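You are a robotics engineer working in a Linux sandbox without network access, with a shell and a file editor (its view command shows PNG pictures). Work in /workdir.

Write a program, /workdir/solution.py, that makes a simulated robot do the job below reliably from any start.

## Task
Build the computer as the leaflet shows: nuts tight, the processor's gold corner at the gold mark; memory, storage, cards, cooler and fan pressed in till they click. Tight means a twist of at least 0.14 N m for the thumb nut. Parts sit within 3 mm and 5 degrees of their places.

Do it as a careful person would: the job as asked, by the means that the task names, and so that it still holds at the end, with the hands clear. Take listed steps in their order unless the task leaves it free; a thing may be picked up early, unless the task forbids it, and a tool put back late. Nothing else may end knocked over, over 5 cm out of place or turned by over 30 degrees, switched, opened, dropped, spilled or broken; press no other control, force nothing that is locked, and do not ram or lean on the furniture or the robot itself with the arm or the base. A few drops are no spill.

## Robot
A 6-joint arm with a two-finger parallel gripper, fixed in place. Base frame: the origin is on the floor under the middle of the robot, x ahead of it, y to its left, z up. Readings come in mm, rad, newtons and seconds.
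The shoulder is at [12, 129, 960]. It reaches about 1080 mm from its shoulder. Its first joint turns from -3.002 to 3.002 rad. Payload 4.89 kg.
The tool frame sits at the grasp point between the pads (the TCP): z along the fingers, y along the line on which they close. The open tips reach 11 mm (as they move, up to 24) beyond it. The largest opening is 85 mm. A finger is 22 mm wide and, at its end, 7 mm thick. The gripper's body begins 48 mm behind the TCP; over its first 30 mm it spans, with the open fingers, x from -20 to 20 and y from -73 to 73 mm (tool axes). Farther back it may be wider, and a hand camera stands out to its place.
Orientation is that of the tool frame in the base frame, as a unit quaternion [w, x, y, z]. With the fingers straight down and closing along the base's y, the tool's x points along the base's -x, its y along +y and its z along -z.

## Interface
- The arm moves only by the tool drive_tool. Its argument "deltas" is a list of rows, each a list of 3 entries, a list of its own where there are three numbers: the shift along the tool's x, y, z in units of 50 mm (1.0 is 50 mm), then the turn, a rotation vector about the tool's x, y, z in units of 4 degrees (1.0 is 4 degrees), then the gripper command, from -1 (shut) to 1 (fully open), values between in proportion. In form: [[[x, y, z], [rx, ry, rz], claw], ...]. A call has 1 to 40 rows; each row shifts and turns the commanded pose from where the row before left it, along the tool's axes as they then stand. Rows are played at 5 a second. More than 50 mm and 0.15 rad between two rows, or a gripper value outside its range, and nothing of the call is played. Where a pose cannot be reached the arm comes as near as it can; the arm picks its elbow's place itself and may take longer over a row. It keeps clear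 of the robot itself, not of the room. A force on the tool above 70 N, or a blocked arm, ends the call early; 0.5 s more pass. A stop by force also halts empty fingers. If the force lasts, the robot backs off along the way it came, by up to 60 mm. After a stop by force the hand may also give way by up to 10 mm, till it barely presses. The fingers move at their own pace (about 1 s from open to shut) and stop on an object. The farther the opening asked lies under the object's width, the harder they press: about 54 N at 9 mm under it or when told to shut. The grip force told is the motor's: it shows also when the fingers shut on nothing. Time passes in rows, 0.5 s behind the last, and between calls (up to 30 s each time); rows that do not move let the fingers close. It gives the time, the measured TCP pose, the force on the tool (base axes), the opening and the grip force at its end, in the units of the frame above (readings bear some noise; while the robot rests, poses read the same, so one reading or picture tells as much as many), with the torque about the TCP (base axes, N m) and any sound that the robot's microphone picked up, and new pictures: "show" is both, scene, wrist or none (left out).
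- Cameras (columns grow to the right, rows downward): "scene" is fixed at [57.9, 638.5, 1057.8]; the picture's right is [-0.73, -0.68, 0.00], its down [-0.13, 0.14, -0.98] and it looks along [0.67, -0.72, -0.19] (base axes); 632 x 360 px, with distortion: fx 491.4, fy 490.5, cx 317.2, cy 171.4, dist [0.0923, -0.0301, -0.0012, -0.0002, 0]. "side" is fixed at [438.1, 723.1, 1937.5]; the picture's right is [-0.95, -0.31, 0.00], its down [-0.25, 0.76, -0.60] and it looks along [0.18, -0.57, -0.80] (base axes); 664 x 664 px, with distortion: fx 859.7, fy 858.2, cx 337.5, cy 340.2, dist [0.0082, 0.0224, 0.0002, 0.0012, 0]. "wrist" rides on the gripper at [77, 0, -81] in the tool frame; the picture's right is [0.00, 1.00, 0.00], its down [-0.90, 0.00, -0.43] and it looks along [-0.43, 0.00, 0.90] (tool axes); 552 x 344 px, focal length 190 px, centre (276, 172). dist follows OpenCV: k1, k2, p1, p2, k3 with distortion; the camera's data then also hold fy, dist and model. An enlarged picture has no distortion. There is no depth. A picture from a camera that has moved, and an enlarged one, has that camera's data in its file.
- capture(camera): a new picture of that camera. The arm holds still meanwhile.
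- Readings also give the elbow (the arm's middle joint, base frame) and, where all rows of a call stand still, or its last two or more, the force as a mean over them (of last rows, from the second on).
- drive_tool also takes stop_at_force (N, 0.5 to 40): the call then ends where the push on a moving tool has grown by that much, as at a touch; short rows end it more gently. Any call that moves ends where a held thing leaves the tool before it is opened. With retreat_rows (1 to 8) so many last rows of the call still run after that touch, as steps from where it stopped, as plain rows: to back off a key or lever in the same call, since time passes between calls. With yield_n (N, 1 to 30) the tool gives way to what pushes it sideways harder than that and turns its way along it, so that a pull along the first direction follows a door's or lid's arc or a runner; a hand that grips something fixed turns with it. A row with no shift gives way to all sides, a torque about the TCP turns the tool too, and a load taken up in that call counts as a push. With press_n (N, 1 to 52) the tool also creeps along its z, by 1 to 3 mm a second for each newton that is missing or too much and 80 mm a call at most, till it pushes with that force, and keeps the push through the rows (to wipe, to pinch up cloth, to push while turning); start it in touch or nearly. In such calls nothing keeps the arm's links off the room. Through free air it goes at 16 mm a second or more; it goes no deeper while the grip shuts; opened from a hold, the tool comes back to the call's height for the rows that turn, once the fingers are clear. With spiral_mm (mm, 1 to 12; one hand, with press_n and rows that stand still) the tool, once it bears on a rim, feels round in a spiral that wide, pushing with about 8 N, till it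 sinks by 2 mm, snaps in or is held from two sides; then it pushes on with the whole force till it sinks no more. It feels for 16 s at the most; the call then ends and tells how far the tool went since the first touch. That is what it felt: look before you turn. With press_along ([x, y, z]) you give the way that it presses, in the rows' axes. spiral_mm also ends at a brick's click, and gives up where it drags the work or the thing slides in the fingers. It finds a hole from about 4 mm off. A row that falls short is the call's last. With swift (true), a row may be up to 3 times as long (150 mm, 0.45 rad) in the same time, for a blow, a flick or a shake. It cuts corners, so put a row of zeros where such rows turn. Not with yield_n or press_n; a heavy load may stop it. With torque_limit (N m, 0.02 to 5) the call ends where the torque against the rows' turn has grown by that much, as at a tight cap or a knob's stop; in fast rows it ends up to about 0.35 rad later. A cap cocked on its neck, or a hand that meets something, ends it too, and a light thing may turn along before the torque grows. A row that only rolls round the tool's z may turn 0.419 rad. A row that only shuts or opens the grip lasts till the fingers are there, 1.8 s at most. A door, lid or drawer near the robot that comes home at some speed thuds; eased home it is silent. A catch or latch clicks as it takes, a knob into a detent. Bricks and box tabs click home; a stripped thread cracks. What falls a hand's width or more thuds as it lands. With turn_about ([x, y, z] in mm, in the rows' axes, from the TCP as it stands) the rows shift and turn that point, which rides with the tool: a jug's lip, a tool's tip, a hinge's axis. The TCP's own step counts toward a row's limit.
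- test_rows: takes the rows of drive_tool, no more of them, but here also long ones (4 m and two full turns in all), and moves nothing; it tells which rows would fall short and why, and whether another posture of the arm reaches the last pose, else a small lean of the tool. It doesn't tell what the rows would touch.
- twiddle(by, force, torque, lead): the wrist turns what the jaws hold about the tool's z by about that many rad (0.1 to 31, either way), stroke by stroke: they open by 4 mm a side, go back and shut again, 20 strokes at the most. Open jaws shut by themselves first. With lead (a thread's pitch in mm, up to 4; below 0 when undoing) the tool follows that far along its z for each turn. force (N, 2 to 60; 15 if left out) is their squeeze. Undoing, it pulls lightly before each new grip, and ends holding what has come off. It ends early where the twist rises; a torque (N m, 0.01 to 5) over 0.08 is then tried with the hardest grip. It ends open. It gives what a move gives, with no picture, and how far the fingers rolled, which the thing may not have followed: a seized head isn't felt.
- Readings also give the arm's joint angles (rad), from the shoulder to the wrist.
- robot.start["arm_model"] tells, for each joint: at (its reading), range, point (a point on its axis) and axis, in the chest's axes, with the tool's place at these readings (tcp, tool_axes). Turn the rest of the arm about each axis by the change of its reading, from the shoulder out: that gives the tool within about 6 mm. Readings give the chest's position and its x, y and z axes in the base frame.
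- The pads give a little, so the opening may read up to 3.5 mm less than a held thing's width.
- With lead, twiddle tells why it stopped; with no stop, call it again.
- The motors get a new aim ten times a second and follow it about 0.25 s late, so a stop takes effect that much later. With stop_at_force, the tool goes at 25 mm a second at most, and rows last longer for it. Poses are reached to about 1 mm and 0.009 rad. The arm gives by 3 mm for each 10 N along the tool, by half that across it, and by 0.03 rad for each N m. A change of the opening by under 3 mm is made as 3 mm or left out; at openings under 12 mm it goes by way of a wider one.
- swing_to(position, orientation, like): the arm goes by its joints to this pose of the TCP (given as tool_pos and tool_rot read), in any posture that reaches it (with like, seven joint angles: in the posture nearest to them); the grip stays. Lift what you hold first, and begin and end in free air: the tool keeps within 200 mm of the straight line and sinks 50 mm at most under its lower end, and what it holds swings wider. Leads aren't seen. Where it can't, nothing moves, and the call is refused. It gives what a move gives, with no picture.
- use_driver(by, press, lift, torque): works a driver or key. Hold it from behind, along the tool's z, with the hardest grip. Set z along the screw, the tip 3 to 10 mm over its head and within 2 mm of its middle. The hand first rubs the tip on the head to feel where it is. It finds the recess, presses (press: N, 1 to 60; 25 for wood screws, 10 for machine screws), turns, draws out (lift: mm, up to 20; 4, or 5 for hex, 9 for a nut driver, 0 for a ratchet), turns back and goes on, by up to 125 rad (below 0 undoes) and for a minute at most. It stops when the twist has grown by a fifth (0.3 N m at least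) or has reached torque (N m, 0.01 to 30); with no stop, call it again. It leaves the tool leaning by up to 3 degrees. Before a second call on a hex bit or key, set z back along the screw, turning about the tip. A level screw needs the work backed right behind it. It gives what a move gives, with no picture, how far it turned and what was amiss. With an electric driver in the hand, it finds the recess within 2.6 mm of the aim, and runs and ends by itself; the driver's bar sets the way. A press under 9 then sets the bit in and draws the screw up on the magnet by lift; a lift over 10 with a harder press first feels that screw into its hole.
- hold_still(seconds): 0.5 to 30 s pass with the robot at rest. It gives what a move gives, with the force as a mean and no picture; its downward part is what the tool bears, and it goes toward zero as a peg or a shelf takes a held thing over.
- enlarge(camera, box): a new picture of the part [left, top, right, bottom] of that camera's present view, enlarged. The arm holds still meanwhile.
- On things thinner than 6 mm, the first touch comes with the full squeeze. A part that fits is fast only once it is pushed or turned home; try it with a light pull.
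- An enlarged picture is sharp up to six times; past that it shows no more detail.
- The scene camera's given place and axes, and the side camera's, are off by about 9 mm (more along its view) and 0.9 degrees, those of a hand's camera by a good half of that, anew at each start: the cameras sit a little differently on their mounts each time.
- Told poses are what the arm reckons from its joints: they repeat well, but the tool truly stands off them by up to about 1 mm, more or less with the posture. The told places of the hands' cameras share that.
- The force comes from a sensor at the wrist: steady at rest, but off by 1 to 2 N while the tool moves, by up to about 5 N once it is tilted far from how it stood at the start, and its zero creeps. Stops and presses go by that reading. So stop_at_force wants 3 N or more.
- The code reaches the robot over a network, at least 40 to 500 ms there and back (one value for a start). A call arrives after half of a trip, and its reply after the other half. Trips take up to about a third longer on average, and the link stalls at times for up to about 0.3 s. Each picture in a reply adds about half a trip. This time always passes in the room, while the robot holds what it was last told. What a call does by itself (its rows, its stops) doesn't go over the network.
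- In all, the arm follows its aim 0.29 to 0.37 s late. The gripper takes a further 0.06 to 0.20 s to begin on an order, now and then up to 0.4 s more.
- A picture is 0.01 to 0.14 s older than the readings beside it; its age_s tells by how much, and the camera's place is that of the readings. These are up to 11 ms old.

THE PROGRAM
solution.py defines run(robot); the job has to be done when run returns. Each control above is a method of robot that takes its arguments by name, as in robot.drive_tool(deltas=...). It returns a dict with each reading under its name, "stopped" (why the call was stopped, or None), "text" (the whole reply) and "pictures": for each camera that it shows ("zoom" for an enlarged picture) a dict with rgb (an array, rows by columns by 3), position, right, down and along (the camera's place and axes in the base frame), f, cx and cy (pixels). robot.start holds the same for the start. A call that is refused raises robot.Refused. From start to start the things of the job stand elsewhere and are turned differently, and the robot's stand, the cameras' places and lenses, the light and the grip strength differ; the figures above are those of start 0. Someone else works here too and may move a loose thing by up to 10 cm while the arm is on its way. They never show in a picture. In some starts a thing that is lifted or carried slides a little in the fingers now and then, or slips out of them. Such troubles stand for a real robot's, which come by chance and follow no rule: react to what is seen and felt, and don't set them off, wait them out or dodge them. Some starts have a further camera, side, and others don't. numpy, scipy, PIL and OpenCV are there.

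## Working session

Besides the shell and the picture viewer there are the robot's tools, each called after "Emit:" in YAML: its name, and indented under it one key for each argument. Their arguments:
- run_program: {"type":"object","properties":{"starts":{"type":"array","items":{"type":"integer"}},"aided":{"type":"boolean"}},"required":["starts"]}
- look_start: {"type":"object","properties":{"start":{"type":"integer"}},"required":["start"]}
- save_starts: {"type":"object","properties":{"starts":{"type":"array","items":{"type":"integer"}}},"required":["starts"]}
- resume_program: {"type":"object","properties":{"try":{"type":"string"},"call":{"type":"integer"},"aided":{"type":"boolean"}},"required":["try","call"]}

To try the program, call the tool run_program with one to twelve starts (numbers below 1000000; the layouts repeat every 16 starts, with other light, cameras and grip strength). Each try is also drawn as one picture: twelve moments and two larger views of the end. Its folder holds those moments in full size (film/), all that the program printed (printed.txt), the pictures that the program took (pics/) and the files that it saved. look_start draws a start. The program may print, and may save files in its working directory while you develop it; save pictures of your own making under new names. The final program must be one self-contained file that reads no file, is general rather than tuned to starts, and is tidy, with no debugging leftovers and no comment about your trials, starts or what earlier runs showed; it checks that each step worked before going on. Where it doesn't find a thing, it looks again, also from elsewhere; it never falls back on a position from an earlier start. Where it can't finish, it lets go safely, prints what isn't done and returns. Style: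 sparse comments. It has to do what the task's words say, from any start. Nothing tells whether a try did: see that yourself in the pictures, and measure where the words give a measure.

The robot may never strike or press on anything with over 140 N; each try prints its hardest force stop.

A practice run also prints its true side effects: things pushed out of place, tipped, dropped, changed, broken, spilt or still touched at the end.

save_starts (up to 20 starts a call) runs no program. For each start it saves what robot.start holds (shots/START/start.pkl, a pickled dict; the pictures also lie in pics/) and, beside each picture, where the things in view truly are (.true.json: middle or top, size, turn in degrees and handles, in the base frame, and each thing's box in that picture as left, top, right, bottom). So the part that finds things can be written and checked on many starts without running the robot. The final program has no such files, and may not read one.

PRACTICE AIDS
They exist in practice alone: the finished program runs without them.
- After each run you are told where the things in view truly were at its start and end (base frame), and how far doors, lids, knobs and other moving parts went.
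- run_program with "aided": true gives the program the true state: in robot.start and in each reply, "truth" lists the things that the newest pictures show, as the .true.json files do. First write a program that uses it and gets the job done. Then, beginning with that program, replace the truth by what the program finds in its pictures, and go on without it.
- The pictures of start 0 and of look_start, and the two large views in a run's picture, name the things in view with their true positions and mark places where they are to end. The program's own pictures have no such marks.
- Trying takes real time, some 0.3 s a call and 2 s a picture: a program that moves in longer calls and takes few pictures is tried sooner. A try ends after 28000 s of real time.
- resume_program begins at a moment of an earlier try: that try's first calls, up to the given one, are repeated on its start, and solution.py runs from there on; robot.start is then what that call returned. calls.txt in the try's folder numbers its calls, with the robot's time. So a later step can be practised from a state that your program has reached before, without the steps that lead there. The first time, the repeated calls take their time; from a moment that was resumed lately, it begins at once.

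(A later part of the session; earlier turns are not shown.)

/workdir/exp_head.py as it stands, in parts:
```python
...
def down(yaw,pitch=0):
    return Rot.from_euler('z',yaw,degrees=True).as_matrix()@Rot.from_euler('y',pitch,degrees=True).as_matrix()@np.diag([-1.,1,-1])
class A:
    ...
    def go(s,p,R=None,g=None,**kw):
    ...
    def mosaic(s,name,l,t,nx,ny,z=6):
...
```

Emit:
run_program:
  starts: [10]

```text
start 10: the program ran to its end; ended at 126 s after 151 calls; force stops 0; side effects: none; picture: runs/004_start10/film.png
truly, at the start (base frame, mm): mainboard middle [760.0, 324.0, 756.0], turned 101.0 degrees; spacer middle [482.0, 328.0, 747.0], turned 73.0 degrees; spacer middle [549.0, -58.0, 747.0], turned 31.0 degrees; spacer middle [510.0, -350.0, 747.0], turned 158.0 degrees; spacer middle [564.0, 45.0, 747.0], turned 25.0 degrees; processor middle [552.0, 175.0, 754.0], turned -90.0 degrees; power supply middle [606.0, -382.0, 781.0], turned -3.0 degrees; drive middle [775.0, -405.0, 778.0], turned 0.0 degrees; thumb nut middle [547.0, -180.0, 747.0], turned -179.0 degrees; thumb nut middle [505.0, -60.0, 747.0], turned -81.0 degrees; thumb nut middle [556.0, -115.0, 747.0], turned -116.0 degrees; thumb nut middle [616.0, -262.0, 747.0], turned 152.0 degrees; storage module middle [518.0, -452.0, 747.0], turned 76.0 degrees; memory stick middle [689.0, -365.0, 761.0], turned 0.0 degrees; memory stick middle [729.0, -365.0, 761.0], turned 0.0 degrees; cooler middle [564.0, 369.0, 782.0], turned -166.0 degrees
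truly, at the end (base frame, mm): mainboard middle [760.0, 324.0, 756.0], turned 101.0 degrees; spacer middle [482.0, 328.0, 747.0], turned 73.0 degrees; spacer middle [549.0, -58.0, 747.0], turned 31.0 degrees; spacer middle [510.0, -350.0, 747.0], turned 158.0 degrees; spacer middle [564.0, 45.0, 747.0], turned 25.0 degrees; processor middle [552.0, 175.0, 754.0], turned -90.0 degrees; power supply middle [606.0, -382.0, 781.0], turned -3.0 degrees; drive middle [775.0, -405.0, 778.0], turned 0.0 degrees; thumb nut middle [547.0, -180.0, 747.0], turned -179.0 degrees; thumb nut middle [505.0, -60.0, 747.0], turned -81.0 degrees; thumb nut middle [556.0, -115.0, 747.0], turned -116.0 degrees; thumb nut middle [616.0, -262.0, 747.0], turned 152.0 degrees; storage module middle [518.0, -452.0, 747.0], turned 76.0 degrees; memory stick middle [689.0, -365.0, 761.0], turned 0.0 degrees; memory stick middle [729.0, -365.0, 761.0], turned 0.0 degrees; cooler middle [564.0, 369.0, 782.0], turned -166.0 degrees
he row's line, as far along as the tool got
go [589.1 -50.1 766.9] -> [590.0, -50.1, 768.0] None [-0.349, 0.483, 0.0, 2.07, 2.552, 1.569, -0.347] [-0.2, -0.1, -0.3] 0.0
go [590.  -50.1 888. ] -> [588.9, -49.8, 888.0] None [-0.349, 0.251, 0.0, 1.983, 2.234, 1.571, -0.347] [-0.6, 0.2, -0.1] 0.0
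go [ 640. -290.  860.] -> [640.3, -289.9, 860.6] None [-0.67, 0.527, 0.0, 1.655, 2.182, 1.573, 0.897] [-0.7, -0.1, 0.7] 0.0
go [ 640. -290.  700.] -> [639.6, -289.8, 765.1] stopped in row 4: the force on the tool changed by as much as was asked; the commanded pose now lies on the row's line, as far along as the tool got [-0.67, 0.674, 0.0, 1.712, 2.386, 1.573, 0.895] [-0.1, 0.7, 1.3] 0.0
time: 119.5
tool_pos: [639.6, -289.8, 765.1]
tool_rot: [0.001, 0.706, 0.708, -0.001]
ft_force: [-0.1, 0.7, 1.3]
wrist_torque: [-0.12, -0.04, 0.0]
width: 0.0
grip_force: 42.6
joint angles: [-0.67, 0.674, 0.0, 1.712, 2.386, 1.573, 0.895]
elbow: [272.1, -159.1, 1291.9]
joints allow a turn about the tool's z of: [2.094, -3.84]
chest position: [-0.0, -0.0, 960.0]
chest axes: [[1.0, 0.0, 0.0], [0.0, 1.0, 0.0], [0.0, 0.0, 1.0]]
stopped in row 4: the force on the tool changed by as much as was asked; the commanded pose now lies on the row's line, as far along as the tool got
go [ 639.6 -289.8  767.1] -> [639.6, -289.7, 766.6] None [-0.67, 0.67, 0.0, 1.712, 2.384, 1.574, 0.895] [-0.7, 0.4, 0.5] 0.0
go [ 684.6 -289.7  766.6] -> [666.9, -289.6, 766.8] stopped in row 2: the force on the tool changed by as much as was asked; the commanded pose now lies on the row's line, as far along as the tool got [-0.642, 0.716, 0.0, 1.62, 2.327, 1.581, 0.929] [-2.3, -0.2, 1.0] 0.0
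time: 122.9
tool_pos: [666.9, -289.6, 766.8]
tool_rot: [-0.003, 0.707, 0.707, -0.006]
ft_force: [-2.3, -0.2, 1.0]
wrist_torque: [-0.02, -0.1, -0.03]
width: 0.0
grip_force: 42.7
joint angles: [-0.642, 0.716, 0.0, 1.62, 2.327, 1.581, 0.929]
elbow: [286.9, -160.9, 1281.0]
joints allow a turn about the tool's z of: [2.094, -3.84]
chest position: [-0.0, -0.0, 960.0]
chest axes: [[1.0, 0.0001, 0.0001], [-0.0001, 1.0, 0.0], [-0.0001, 0.0, 1.0]]
stopped in row 2: the force on the tool changed by as much as was asked; the commanded pose now lies on the row's line, as far along as the tool got
go [ 656.9 -289.6  766.8] -> [658.0, -289.7, 766.5] None [-0.654, 0.698, 0.0, 1.66, 2.361, 1.573, 0.916] [-0.4, 0.1, 0.5] 0.0
go [ 658.  -289.7  886.5] -> [657.5, -289.1, 886.4] None [-0.654, 0.522, 0.0, 1.585, 2.112, 1.573, 0.916] [-0.9, 0.2, -0.2] 0.0
```

```bash
cd /workdir; d=$(ls -d runs/*|tail -1); grep -E '^(go|stop|ft_|tool_pos|[a-z]* stopped)' $d/printed.txt | cut -c1-170 | tail -42
```

```text
go [772.7 251.7 884.5] -> [772.3, 251.7, 884.0] None [0.077, 0.717, 0.0, 1.272, 1.957, 1.312, -1.674] [-1.0, 0.1, -1.2] 85.3
go [772.7 251.7 884.5] -> [772.9, 251.3, 885.2] None [0.075, 0.714, 0.0, 1.278, 1.965, 1.307, -1.676] [-0.6, 0.1, -1.0] 85.3
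go [655.8 310.2 949.5] -> [655.4, 311.0, 948.9] None [0.25, 0.548, 0.0, 1.332, 1.714, 1.489, -0.635] [-0.9, 0.2, -0.2] 85.3
go [598.8 369.  933.8] -> [598.8, 368.6, 933.3] None [0.339, 0.661, 0.0, 1.175, 1.407, 1.428, 0.309] [-0.5, 0.3, 0.3] 85.3
go [598.8 369.  933.8] -> [598.9, 369.7, 933.7] None [0.34, 0.663, 0.0, 1.171, 1.405, 1.426, 0.307] [-0.6, 0.1, 0.0] 85.3
go [557.8 333.2 966.6] -> [557.8, 332.5, 966.7] None [0.326, 0.363, 0.0, 1.564, 1.765, 1.484, -0.56] [-0.2, 0.1, 0.1] 85.3
go [576.7 296.7 919.5] -> [576.6, 297.2, 919.6] None [0.183, 0.314, 0.0, 1.826, 2.143, 1.304, -1.564] [-0.3, 0.1, -0.4] 85.3
go [576.7 296.7 919.5] -> [577.2, 296.6, 919.6] None [0.188, 0.316, 0.0, 1.82, 2.138, 1.316, -1.559] [-0.7, 0.2, -0.5] 85.3
go [506.1 320.2 959.6] -> [505.9, 320.1, 959.9] None [0.297, 0.105, 0.0, 2.025, 2.32, 1.396, -0.733] [-0.1, 0.2, -0.6] 85.3
go [495.  343.9 919.5] -> [495.3, 344.1, 919.1] None [0.433, 0.187, 0.0, 2.077, 2.522, 1.587, 0.084] [0.2, 0.0, 0.0] 85.3
go [495.  343.9 919.5] -> [494.8, 344.3, 919.3] None [0.436, 0.187, 0.0, 2.079, 2.527, 1.595, 0.084] [-0.4, -0.3, 0.0] 85.3
go [476.  303.5 946.8] -> [476.0, 302.5, 947.1] None [0.44, 0.084, 0.0, 2.094, 2.388, 1.726, 0.637] [-0.4, 0.0, 0.7] 85.3
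go [517.3 262.7 894.3] -> [517.6, 263.3, 894.8] None [0.379, 0.241, 0.0, 2.039, 2.382, 1.815, 1.155] [-0.5, 0.3, 1.3] 85.3
go [517.3 262.7 894.3] -> [516.7, 262.9, 894.0] None [0.379, 0.239, 0.0, 2.042, 2.386, 1.817, 1.154] [-0.3, 0.9, 1.2] 85.3
go [527.8 218.3 934.1] -> [527.8, 218.1, 934.3] None [0.099, 0.063, 0.0, 2.161, 2.438, 1.417, -0.63] [-0.3, 0.5, -0.4] 85.3
go [598.8 173.7 894.3] -> [599.0, 173.7, 893.3] None [-0.016, 0.361, 0.0, 1.784, 1.967, 1.37, -2.306] [-0.5, -0.1, -0.2] 85.3
go [598.8 173.7 894.3] -> [598.7, 173.5, 894.3] None [-0.014, 0.358, 0.0, 1.785, 1.974, 1.375, -2.3] [-0.7, -0.1, -0.4] 85.3
go [560.   0. 950.] -> [559.3, 0.5, 950.0] None [-0.272, 0.091, 0.0, 1.99, 2.079, 1.567, -1.056] [-0.6, -0.3, 0.2] 85.3
go [590. -50. 850.] -> [589.1, -51.1, 850.0] None [-0.349, 0.316, 0.0, 2.021, 2.337, 1.574, -0.346] [-0.3, 0.2, 0.0] 0.0
go [590. -50. 700.] -> [590.4, -50.0, 764.9] stopped in row 3: the force on the tool changed by as much as was asked; the commanded pose now lies on the row's line, as fa
tool_pos: [590.4, -50.0, 764.9]
ft_force: [-1.0, 0.3, 0.6]
stopped in row 3: the force on the tool changed by as much as was asked; the commanded pose now lies on the row's line, as far along as the tool got
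go [590.4 -50.  767.9] -> [590.2, -49.7, 767.7] None [-0.347, 0.485, 0.0, 2.068, 2.553, 1.574, -0.346] [-0.8, -0.1, 0.0] 0.0
go [620.2 -49.7 767.7] -> [599.1, -50.1, 766.9] stopped in row 2: the force on the tool changed by as much as was asked; the commanded pose now lies on the row's line, as
tool_pos: [599.1, -50.1, 766.9]
ft_force: [-0.5, -0.3, -0.1]
stopped in row 2: the force on the tool changed by as much as was asked; the commanded pose now lies on the row's line, as far along as the tool got
go [589.1 -50.1 766.9] -> [590.0, -50.1, 768.0] None [-0.349, 0.483, 0.0, 2.07, 2.552, 1.569, -0.347] [-0.2, -0.1, -0.3] 0.0
go [590.  -50.1 888. ] -> [588.9, -49.8, 888.0] None [-0.349, 0.251, 0.0, 1.983, 2.234, 1.571, -0.347] [-0.6, 0.2, -0.1] 0.0
go [ 640. -290.  860.] -> [640.3, -289.9, 860.6] None [-0.67, 0.527, 0.0, 1.655, 2.182, 1.573, 0.897] [-0.7, -0.1, 0.7] 0.0
go [ 640. -290.  700.] -> [639.6, -289.8, 765.1] stopped in row 4: the force on the tool changed by as much as was asked; the commanded pose now lies on the row's line, a
tool_pos: [639.6, -289.8, 765.1]
ft_force: [-0.1, 0.7, 1.3]
stopped in row 4: the force on the tool changed by as much as was asked; the commanded pose now lies on the row's line, as far along as the tool got
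go [ 639.6 -289.8  767.1] -> [639.6, -289.7, 766.6] None [-0.67, 0.67, 0.0, 1.712, 2.384, 1.574, 0.895] [-0.7, 0.4, 0.5] 0.0
go [ 684.6 -289.7  766.6] -> [666.9, -289.6, 766.8] stopped in row 2: the force on the tool changed by as much as was asked; the commanded pose now lies on the row's line
tool_pos: [666.9, -289.6, 766.8]
ft_force: [-2.3, -0.2, 1.0]
stopped in row 2: the force on the tool changed by as much as was asked; the commanded pose now lies on the row's line, as far along as the tool got
go [ 656.9 -289.6  766.8] -> [658.0, -289.7, 766.5] None [-0.654, 0.698, 0.0, 1.66, 2.361, 1.573, 0.916] [-0.4, 0.1, 0.5] 0.0
go [ 658.  -289.7  886.5] -> [657.5, -289.1, 886.4] None [-0.654, 0.522, 0.0, 1.585, 2.112, 1.573, 0.916] [-0.9, 0.2, -0.2] 0.0
```

```bash
cd /workdir; cat >> util.py <<'EOF'
def sheet(files,out='/tmp/s.png',cols=2,w=None,rot=False):
    ims=[Image.open(f).convert('RGB') if isinstance(f,str) else (Image.fromarray(f) if isinstance(f,np.ndarray) else f) for f in files]
    if rot: ims=[i.rotate(180) for i in ims]
    w=w or ims[0].size[0]
    ims=[i.resize((w,int(i.size[1]*w/i.size[0])),Image.LANCZOS) for i in ims]
    h=max(i.size[1] for i in ims)
    W=Image.new('RGB',(w*cols,h*((len(ims)+cols-1)//cols)))
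    for k,i in enumerate(ims): W.paste(i,((k%cols)*w,(k//cols)*h))
    W.save(out)
EOF
python3 -c "
from util import *
d='runs/004_start10/'
sheet([d+n+'.png' for n in ('rackA','rackB','rackC','rackD')],'/tmp/a.png',w=900,rot=True)
sheet([d+n+'.png' for n in ('boardA','boardB','boardC','trayB')],'/tmp/b.png',w=900,rot=True)
sheet([d+n+'.png' for n in ('coolB','coolC','fanA','fanB')],'/tmp/c.png',w=800,rot=True)
"
```

```text
(no output)
```

View /tmp/a.png

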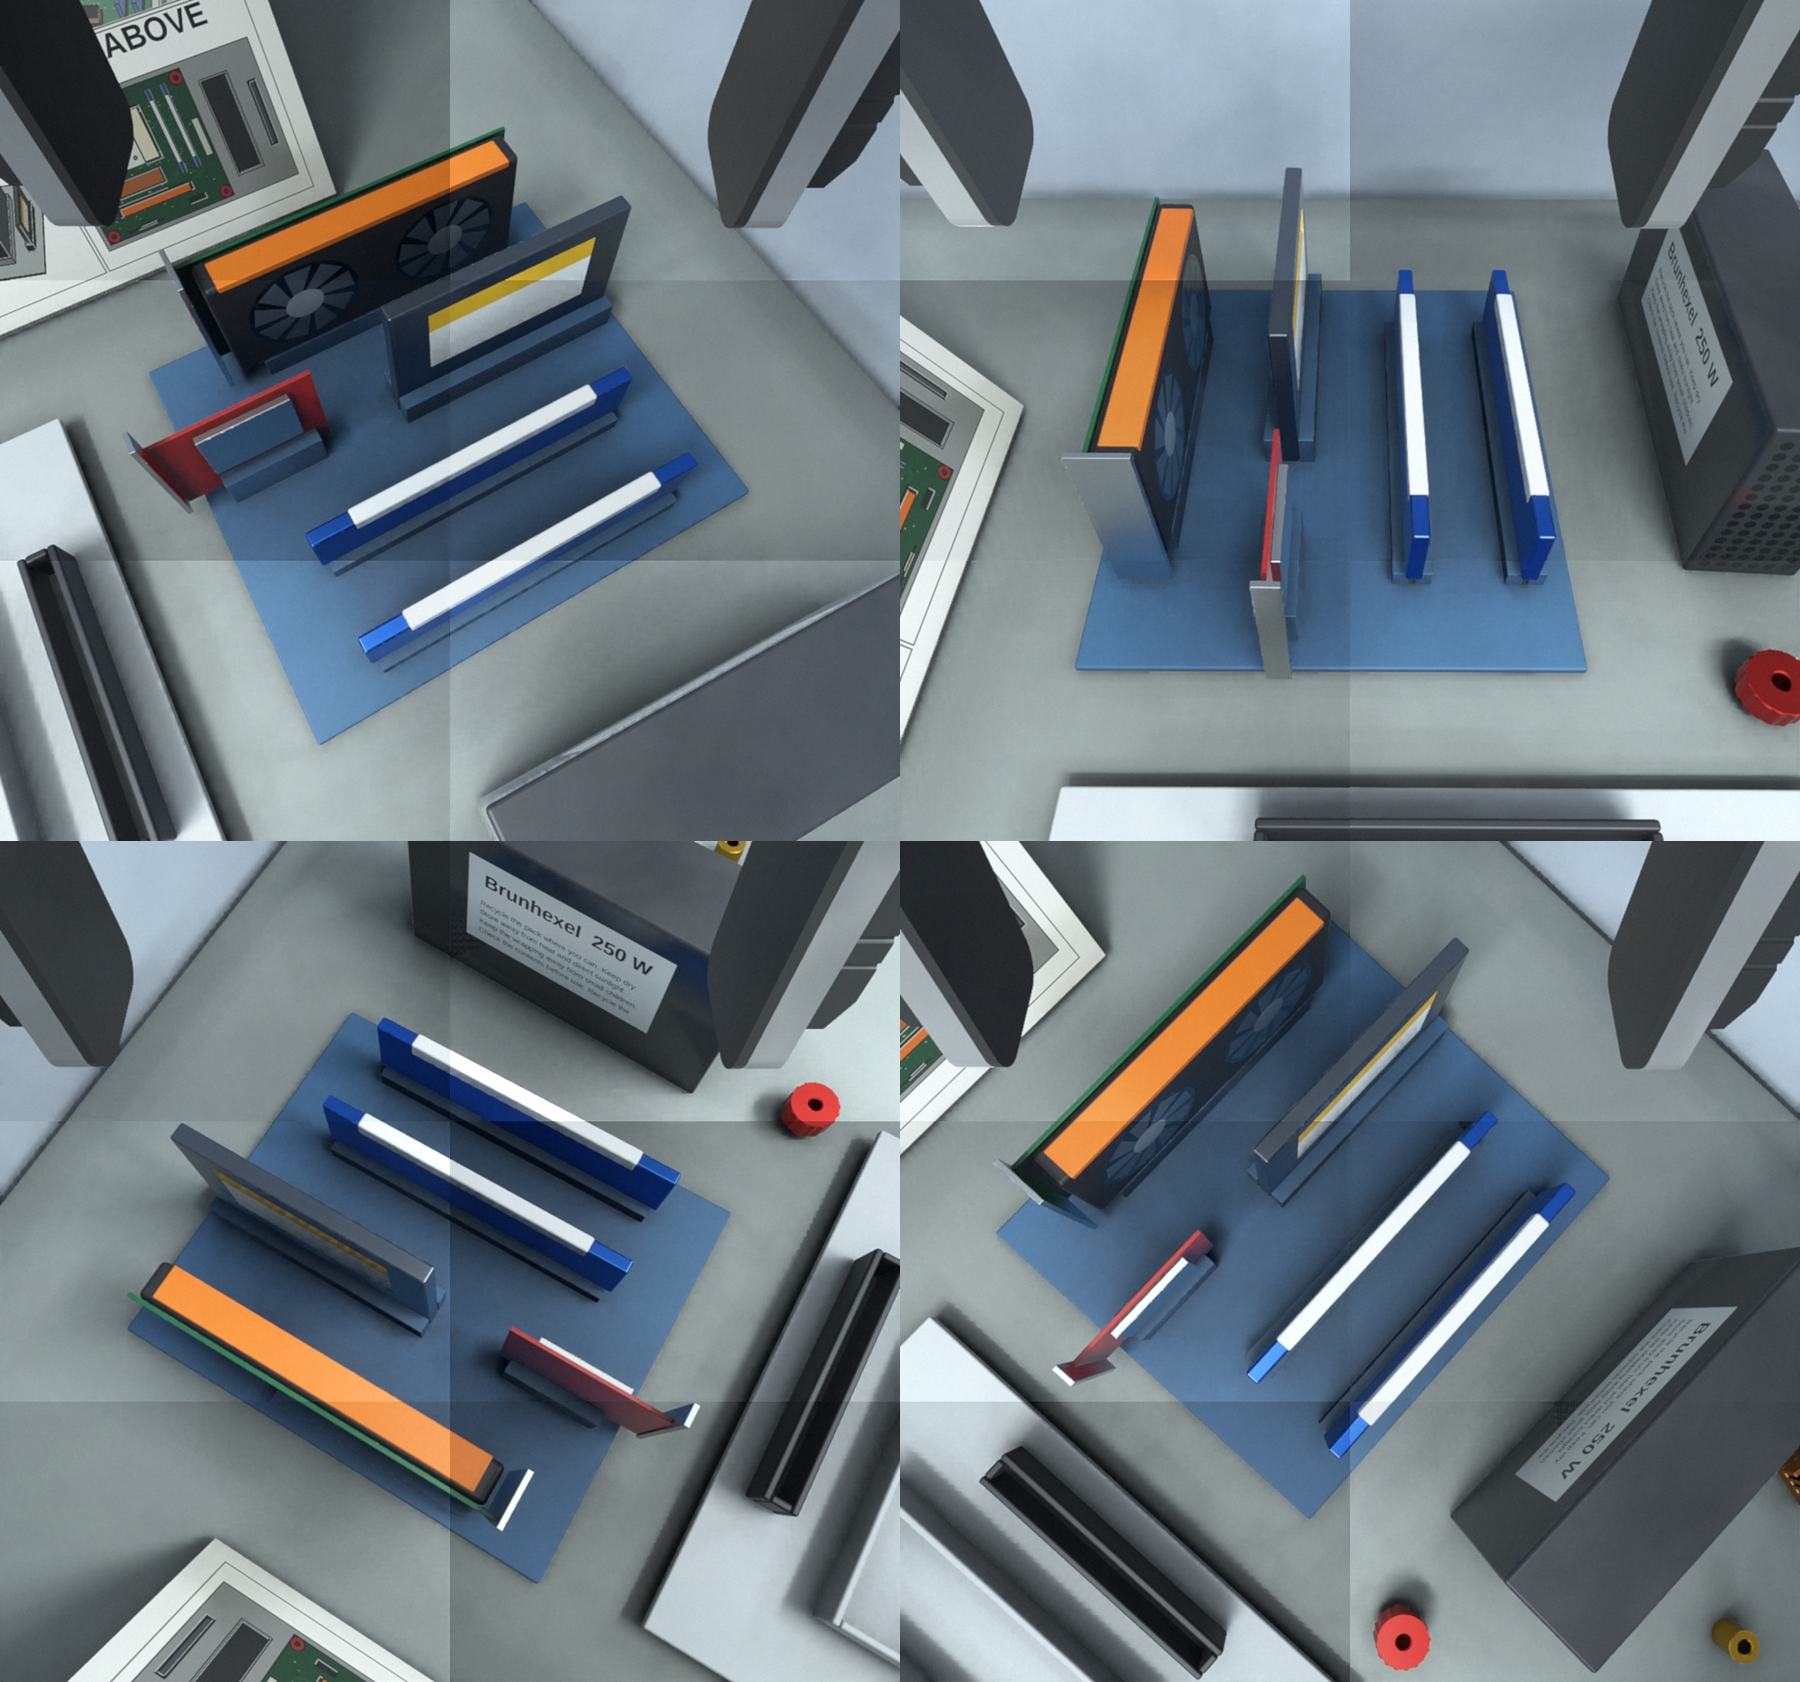

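View /tmp/b.png

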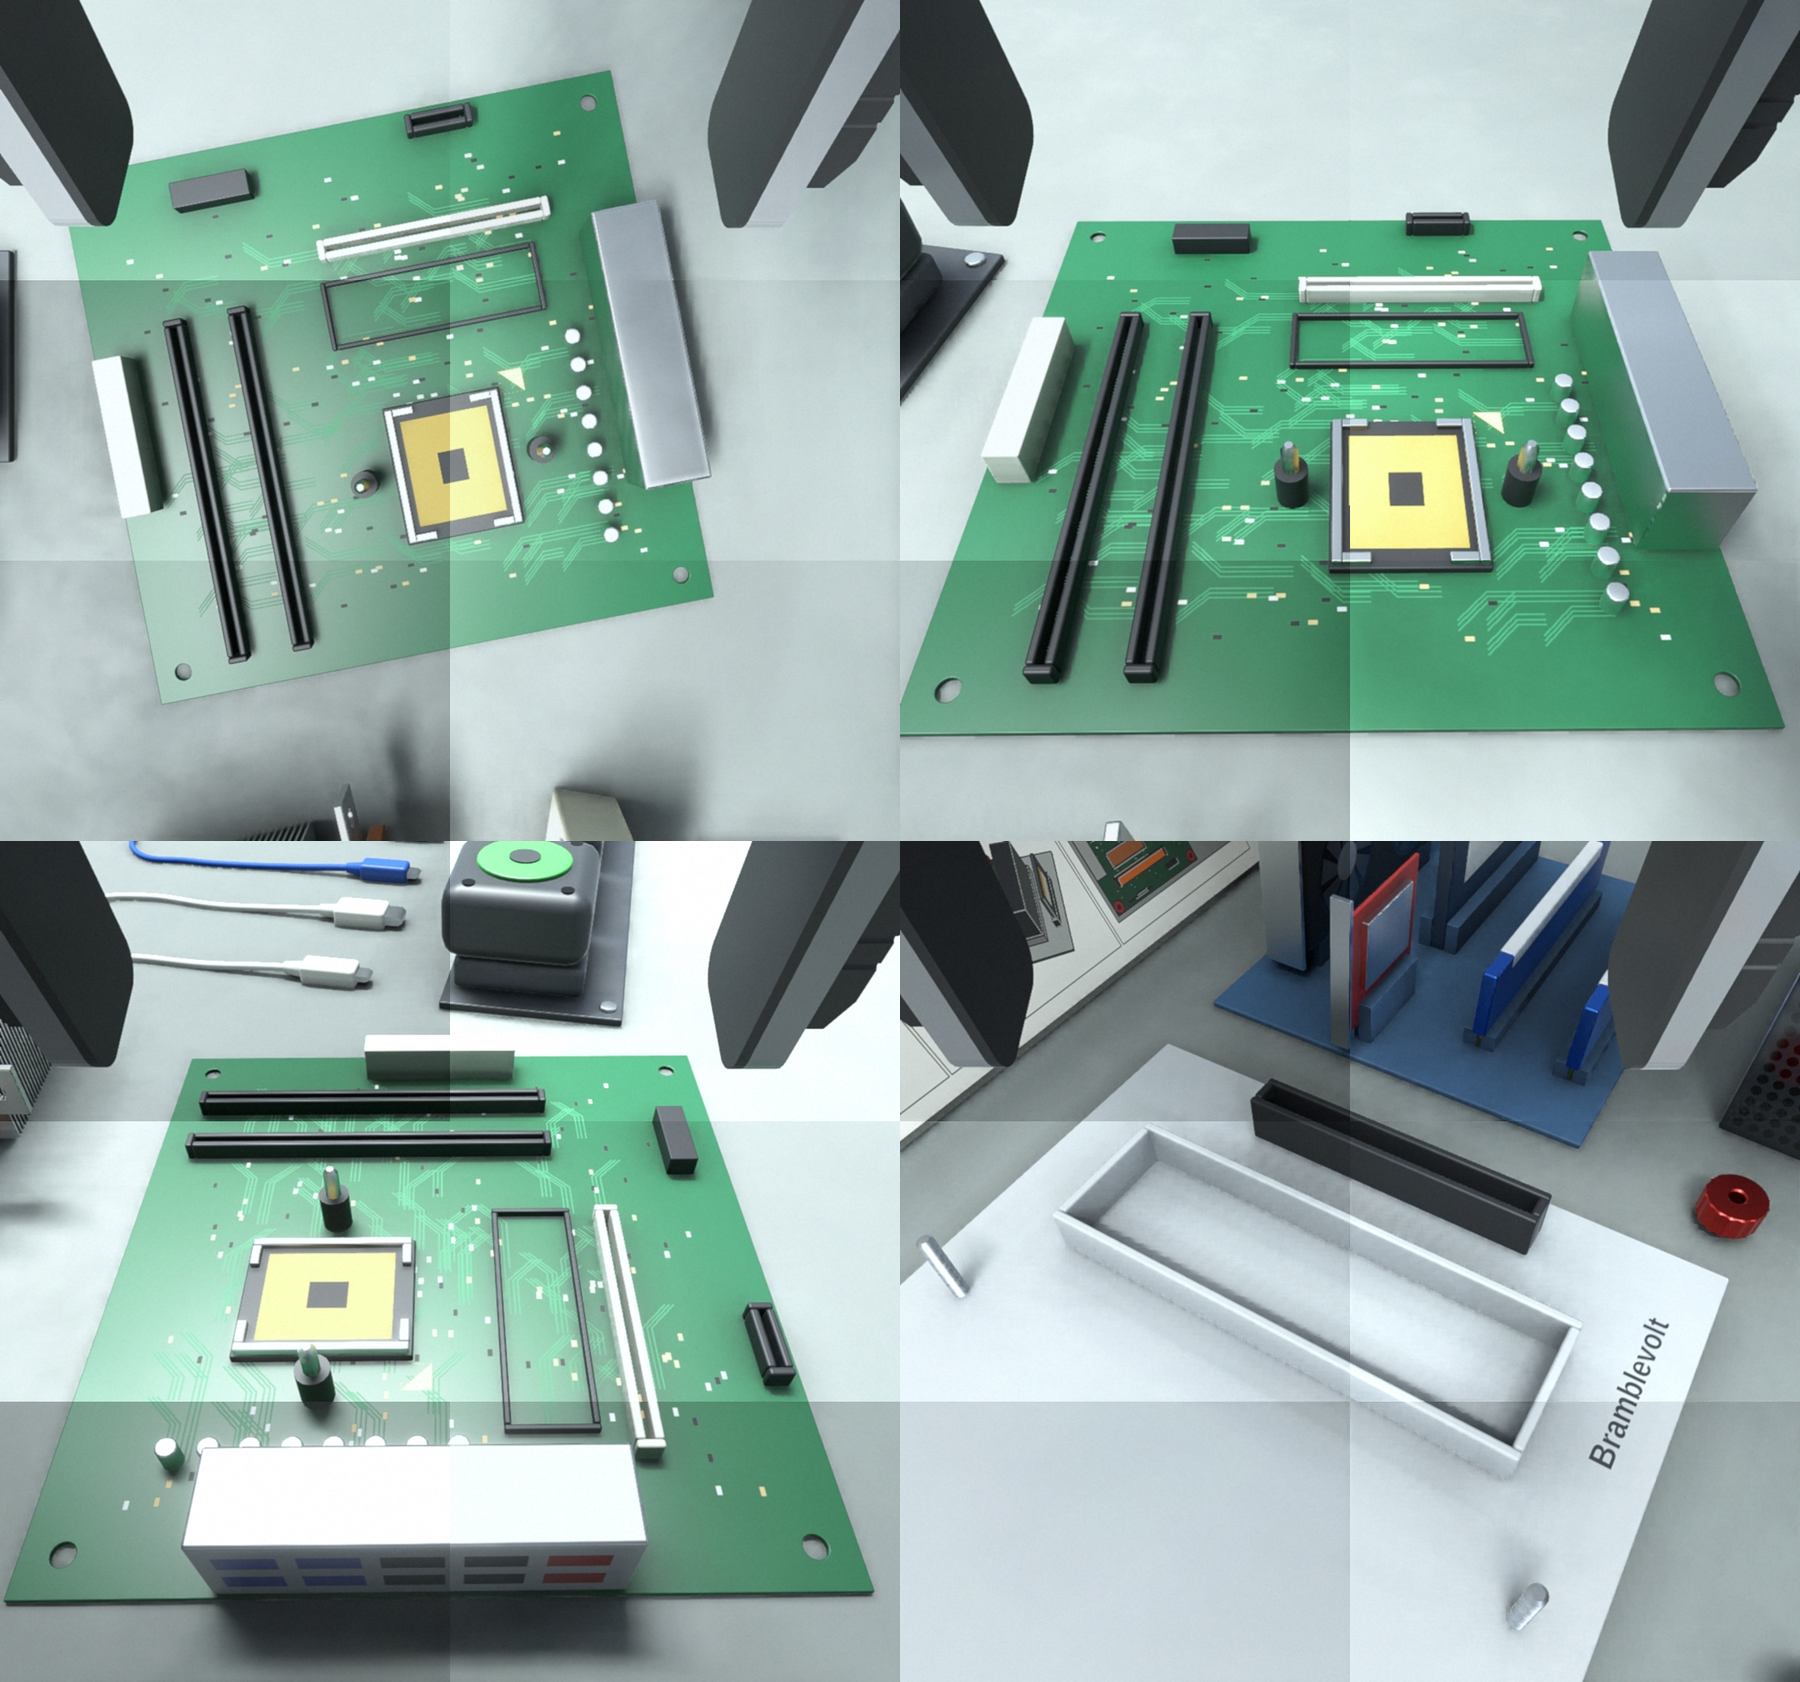

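View /tmp/c.png

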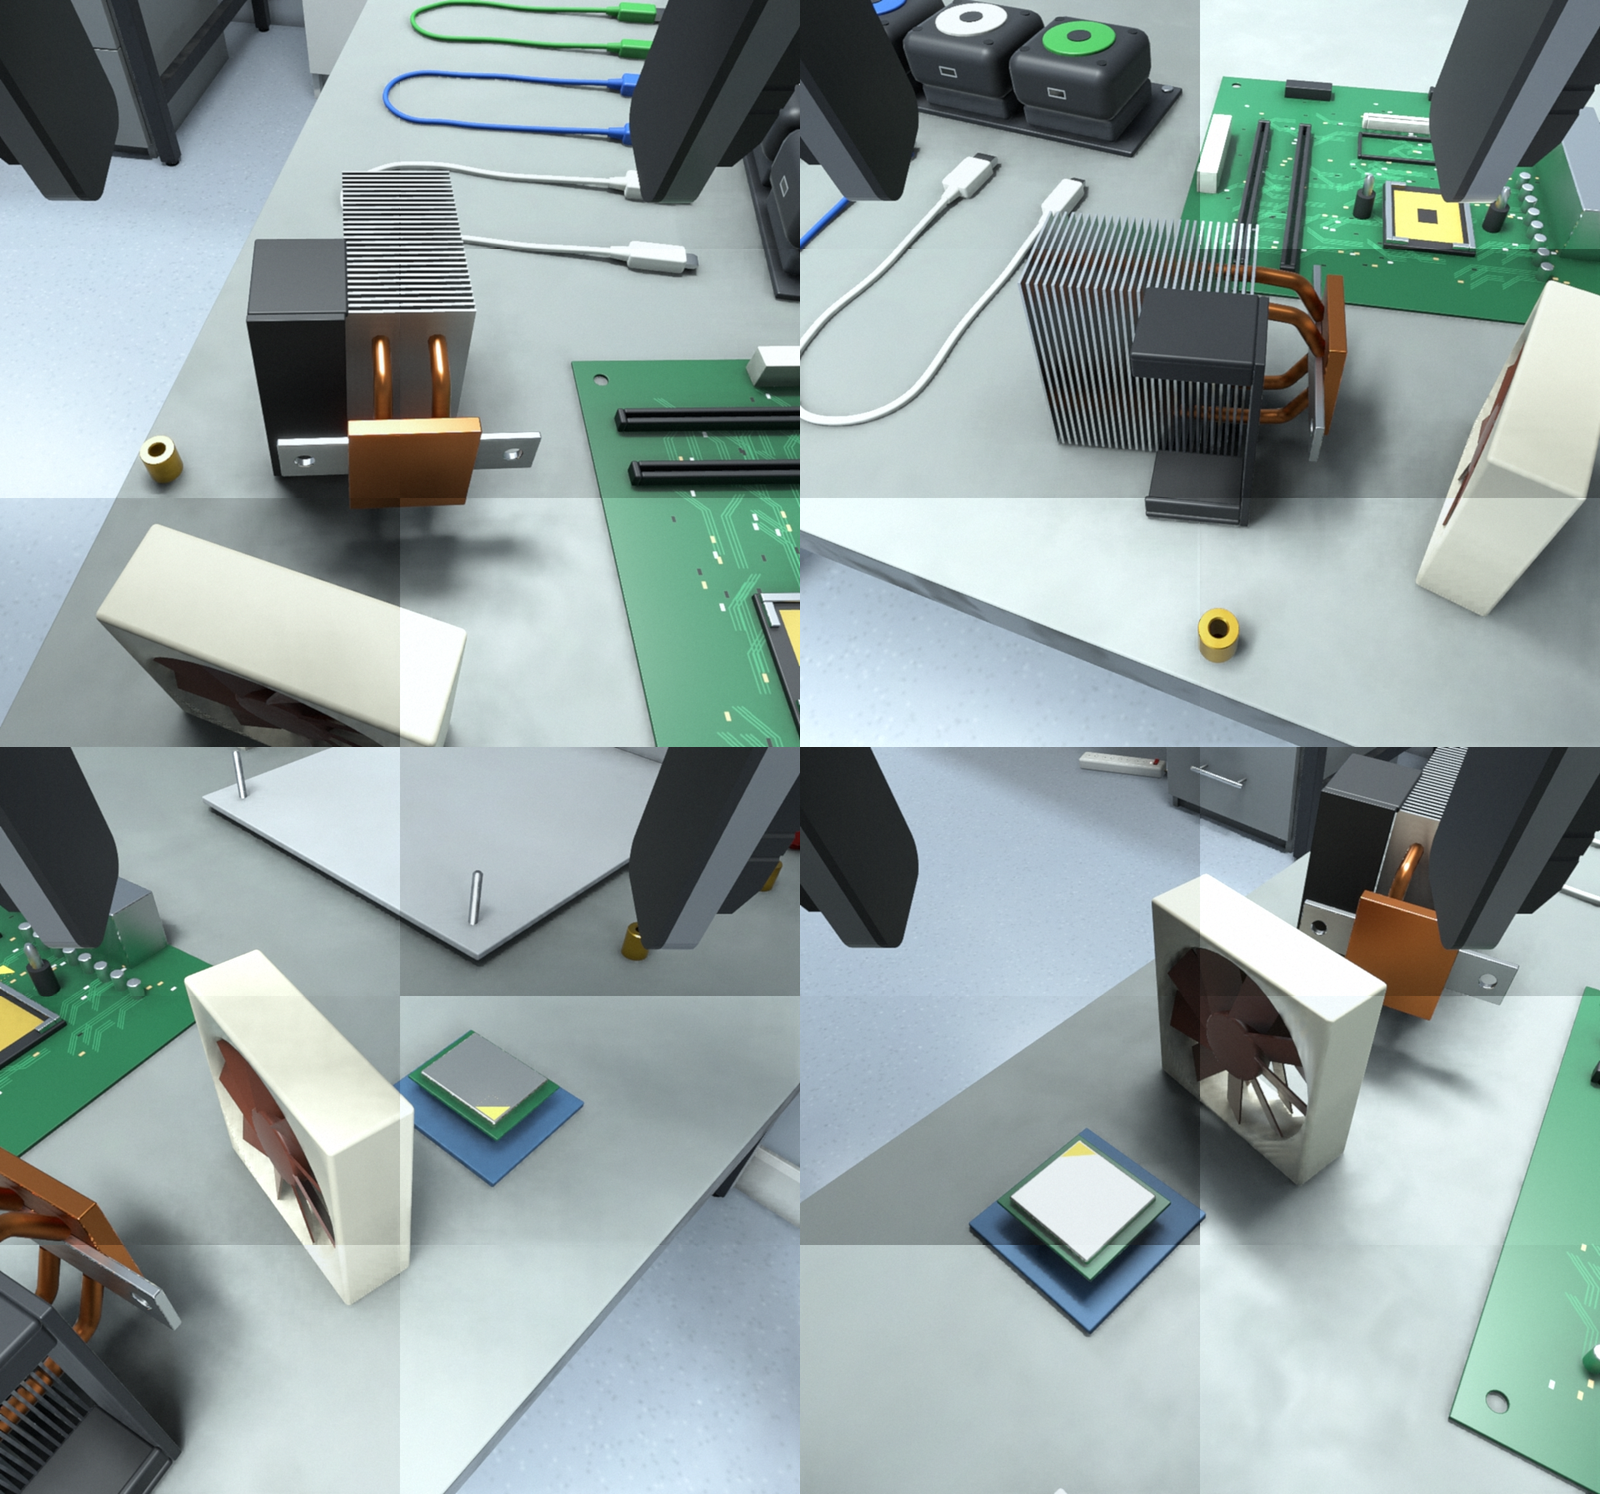

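```bash
cd /workdir
cat exp_head.py > solution.py; cat >> solution.py <<'EOF'
def run(robot):
    a=A(robot)
    a.go([600,-100,1000],down(0))
    a.go([700,-50,850],down(0))
    def d(rows,tag,**kw):
        r=robot.drive_tool(deltas=rows,**kw)
        print(tag,r['time'],r['tool_pos'],r['tool_rot'],r['ft_force'],r['wrist_torque'],r['width'],r['grip_force'],(r['stopped'] or '')[:30]); return r
    Z=[0,0,0]
    for i in range(4): d([[Z,Z,1]],'zero')
    for i in range(2):
        r=robot.hold_still(seconds=1); print('hold',r['tool_pos'],r['tool_rot'],r['ft_force'],r['wrist_torque'])
    for i in range(6): d([[[0.004,0,0],Z,1]],'x-0.2')
    for i in range(6): d([[[0,0.01,0],Z,1]],'y+0.5')
    for i in range(3):
        d([[[0,0,0.2],Z,1]],'z-10');d([[[0,0,-0.2],Z,1]],'z+10')
    for i in range(3):
        d([[[0,0,0.04],Z,1]]*5,'z-10s',stop_at_force=10);d([[[0,0,-0.04],Z,1]]*5,'z+10s',stop_at_force=10)
    for i in range(5): d([[Z,[0,0,0.025],1]],'rz.1')
    for i in range(3):
        d([[[0,0.8,0],Z,1]]*2,'y+80');d([[[0,-0.8,0],Z,1]]*2,'y-80')
    for w in (85,70,55,40,25,15,8,0):
        g=w/42.5-1
        d([[Z,Z,g]],'grip%d'%w)
        r=d([[[0,0,0.1],Z,g]]*25 ,'touch',stop_at_force=4)
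        r=d([[[0,0,-0.1],Z,g]]*3,'up')
    r=d([[[0,0,0.02],Z,-1]]*25 ,'slow',stop_at_force=4)
    for f in (5,10,20,30,45):
        r=d([[Z,Z,-1]]*4,'press%d'%f,press_n=f)
    print(r['text'])
    d([[Z,Z,-1]],'zero');d([[Z,Z,-1]],'zero')
    r=d([[[0,0,-0.1],Z,-1]]*6,'up')
    r=d([[[0,0,0.04],Z,-1]]*30 ,'hard',stop_at_force=40)
    print(r['text'])
    d([[Z,Z,-1]],'zero');d([[Z,Z,-1]],'zero')
    r=d([[[0,0,-0.5],Z,-1]]*3,'up')
    for w in (0,13,21,45,85):
        d([[Z,Z,w/42.5-1]],'grip%d'%w)
        a.mosaic('fing%d'%w,138,100,1,1,2)
    print('.'*2500)
EOF
```

```text
(no output)
```

Emit:
run_program:
  starts: [10]

```text
start 10: the program ran to its end; ended at 111 s after 90 calls; force stops 2, the hardest at 70 N; side effects: none; picture: runs/005_start10/film.png
truly, at the start (base frame, mm): mainboard middle [760.0, 324.0, 756.0], turned 101.0 degrees; spacer middle [482.0, 328.0, 747.0], turned 73.0 degrees; spacer middle [549.0, -58.0, 747.0], turned 31.0 degrees; spacer middle [510.0, -350.0, 747.0], turned 158.0 degrees; spacer middle [564.0, 45.0, 747.0], turned 25.0 degrees; processor middle [552.0, 175.0, 754.0], turned -90.0 degrees; power supply middle [606.0, -382.0, 781.0], turned -3.0 degrees; drive middle [775.0, -405.0, 778.0], turned 0.0 degrees; thumb nut middle [547.0, -180.0, 747.0], turned -179.0 degrees; thumb nut middle [505.0, -60.0, 747.0], turned -81.0 degrees; thumb nut middle [556.0, -115.0, 747.0], turned -116.0 degrees; thumb nut middle [616.0, -262.0, 747.0], turned 152.0 degrees; storage module middle [518.0, -452.0, 747.0], turned 76.0 degrees; memory stick middle [689.0, -365.0, 761.0], turned 0.0 degrees; memory stick middle [729.0, -365.0, 761.0], turned 0.0 degrees; cooler middle [564.0, 369.0, 782.0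], turned -166.0 degrees
truly, at the end (base frame, mm): mainboard middle [760.0, 324.0, 756.0], turned 101.0 degrees; spacer middle [482.0, 328.0, 747.0], turned 73.0 degrees; spacer middle [549.0, -58.0, 747.0], turned 31.0 degrees; spacer middle [510.0, -350.0, 747.0], turned 158.0 degrees; spacer middle [564.0, 45.0, 747.0], turned 25.0 degrees; processor middle [552.0, 175.0, 754.0], turned -90.0 degrees; power supply middle [606.0, -382.0, 781.0], turned -3.0 degrees; drive middle [775.0, -405.0, 778.0], turned 0.0 degrees; thumb nut middle [547.0, -180.0, 747.0], turned -179.0 degrees; thumb nut middle [505.0, -60.0, 747.0], turned -81.0 degrees; thumb nut middle [556.0, -115.0, 747.0], turned -116.0 degrees; thumb nut middle [616.0, -262.0, 747.0], turned 152.0 degrees; storage module middle [518.0, -452.0, 747.0], turned 76.0 degrees; memory stick middle [689.0, -365.0, 761.0], turned 0.0 degrees; memory stick middle [729.0, -365.0, 761.0], turned 0.0 degrees; cooler middle [564.0, 369.0, 782.0], turned -166.0 degrees
.........................................................................................................................................................................................................................................................................................................................................................................................................................................................................................................................................................................................................................................................................................................................................................................................................................................................................................................................................................................................................................................................................................................................................................................................................................................................................................................................................................................................................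..........................................................................................................................................................................................................................................................................................................................................................................................................................................................................................................................................................................................................................................................................................................................................................................................................................................................................................................................................................................................................................................................................................................................................................................................
```

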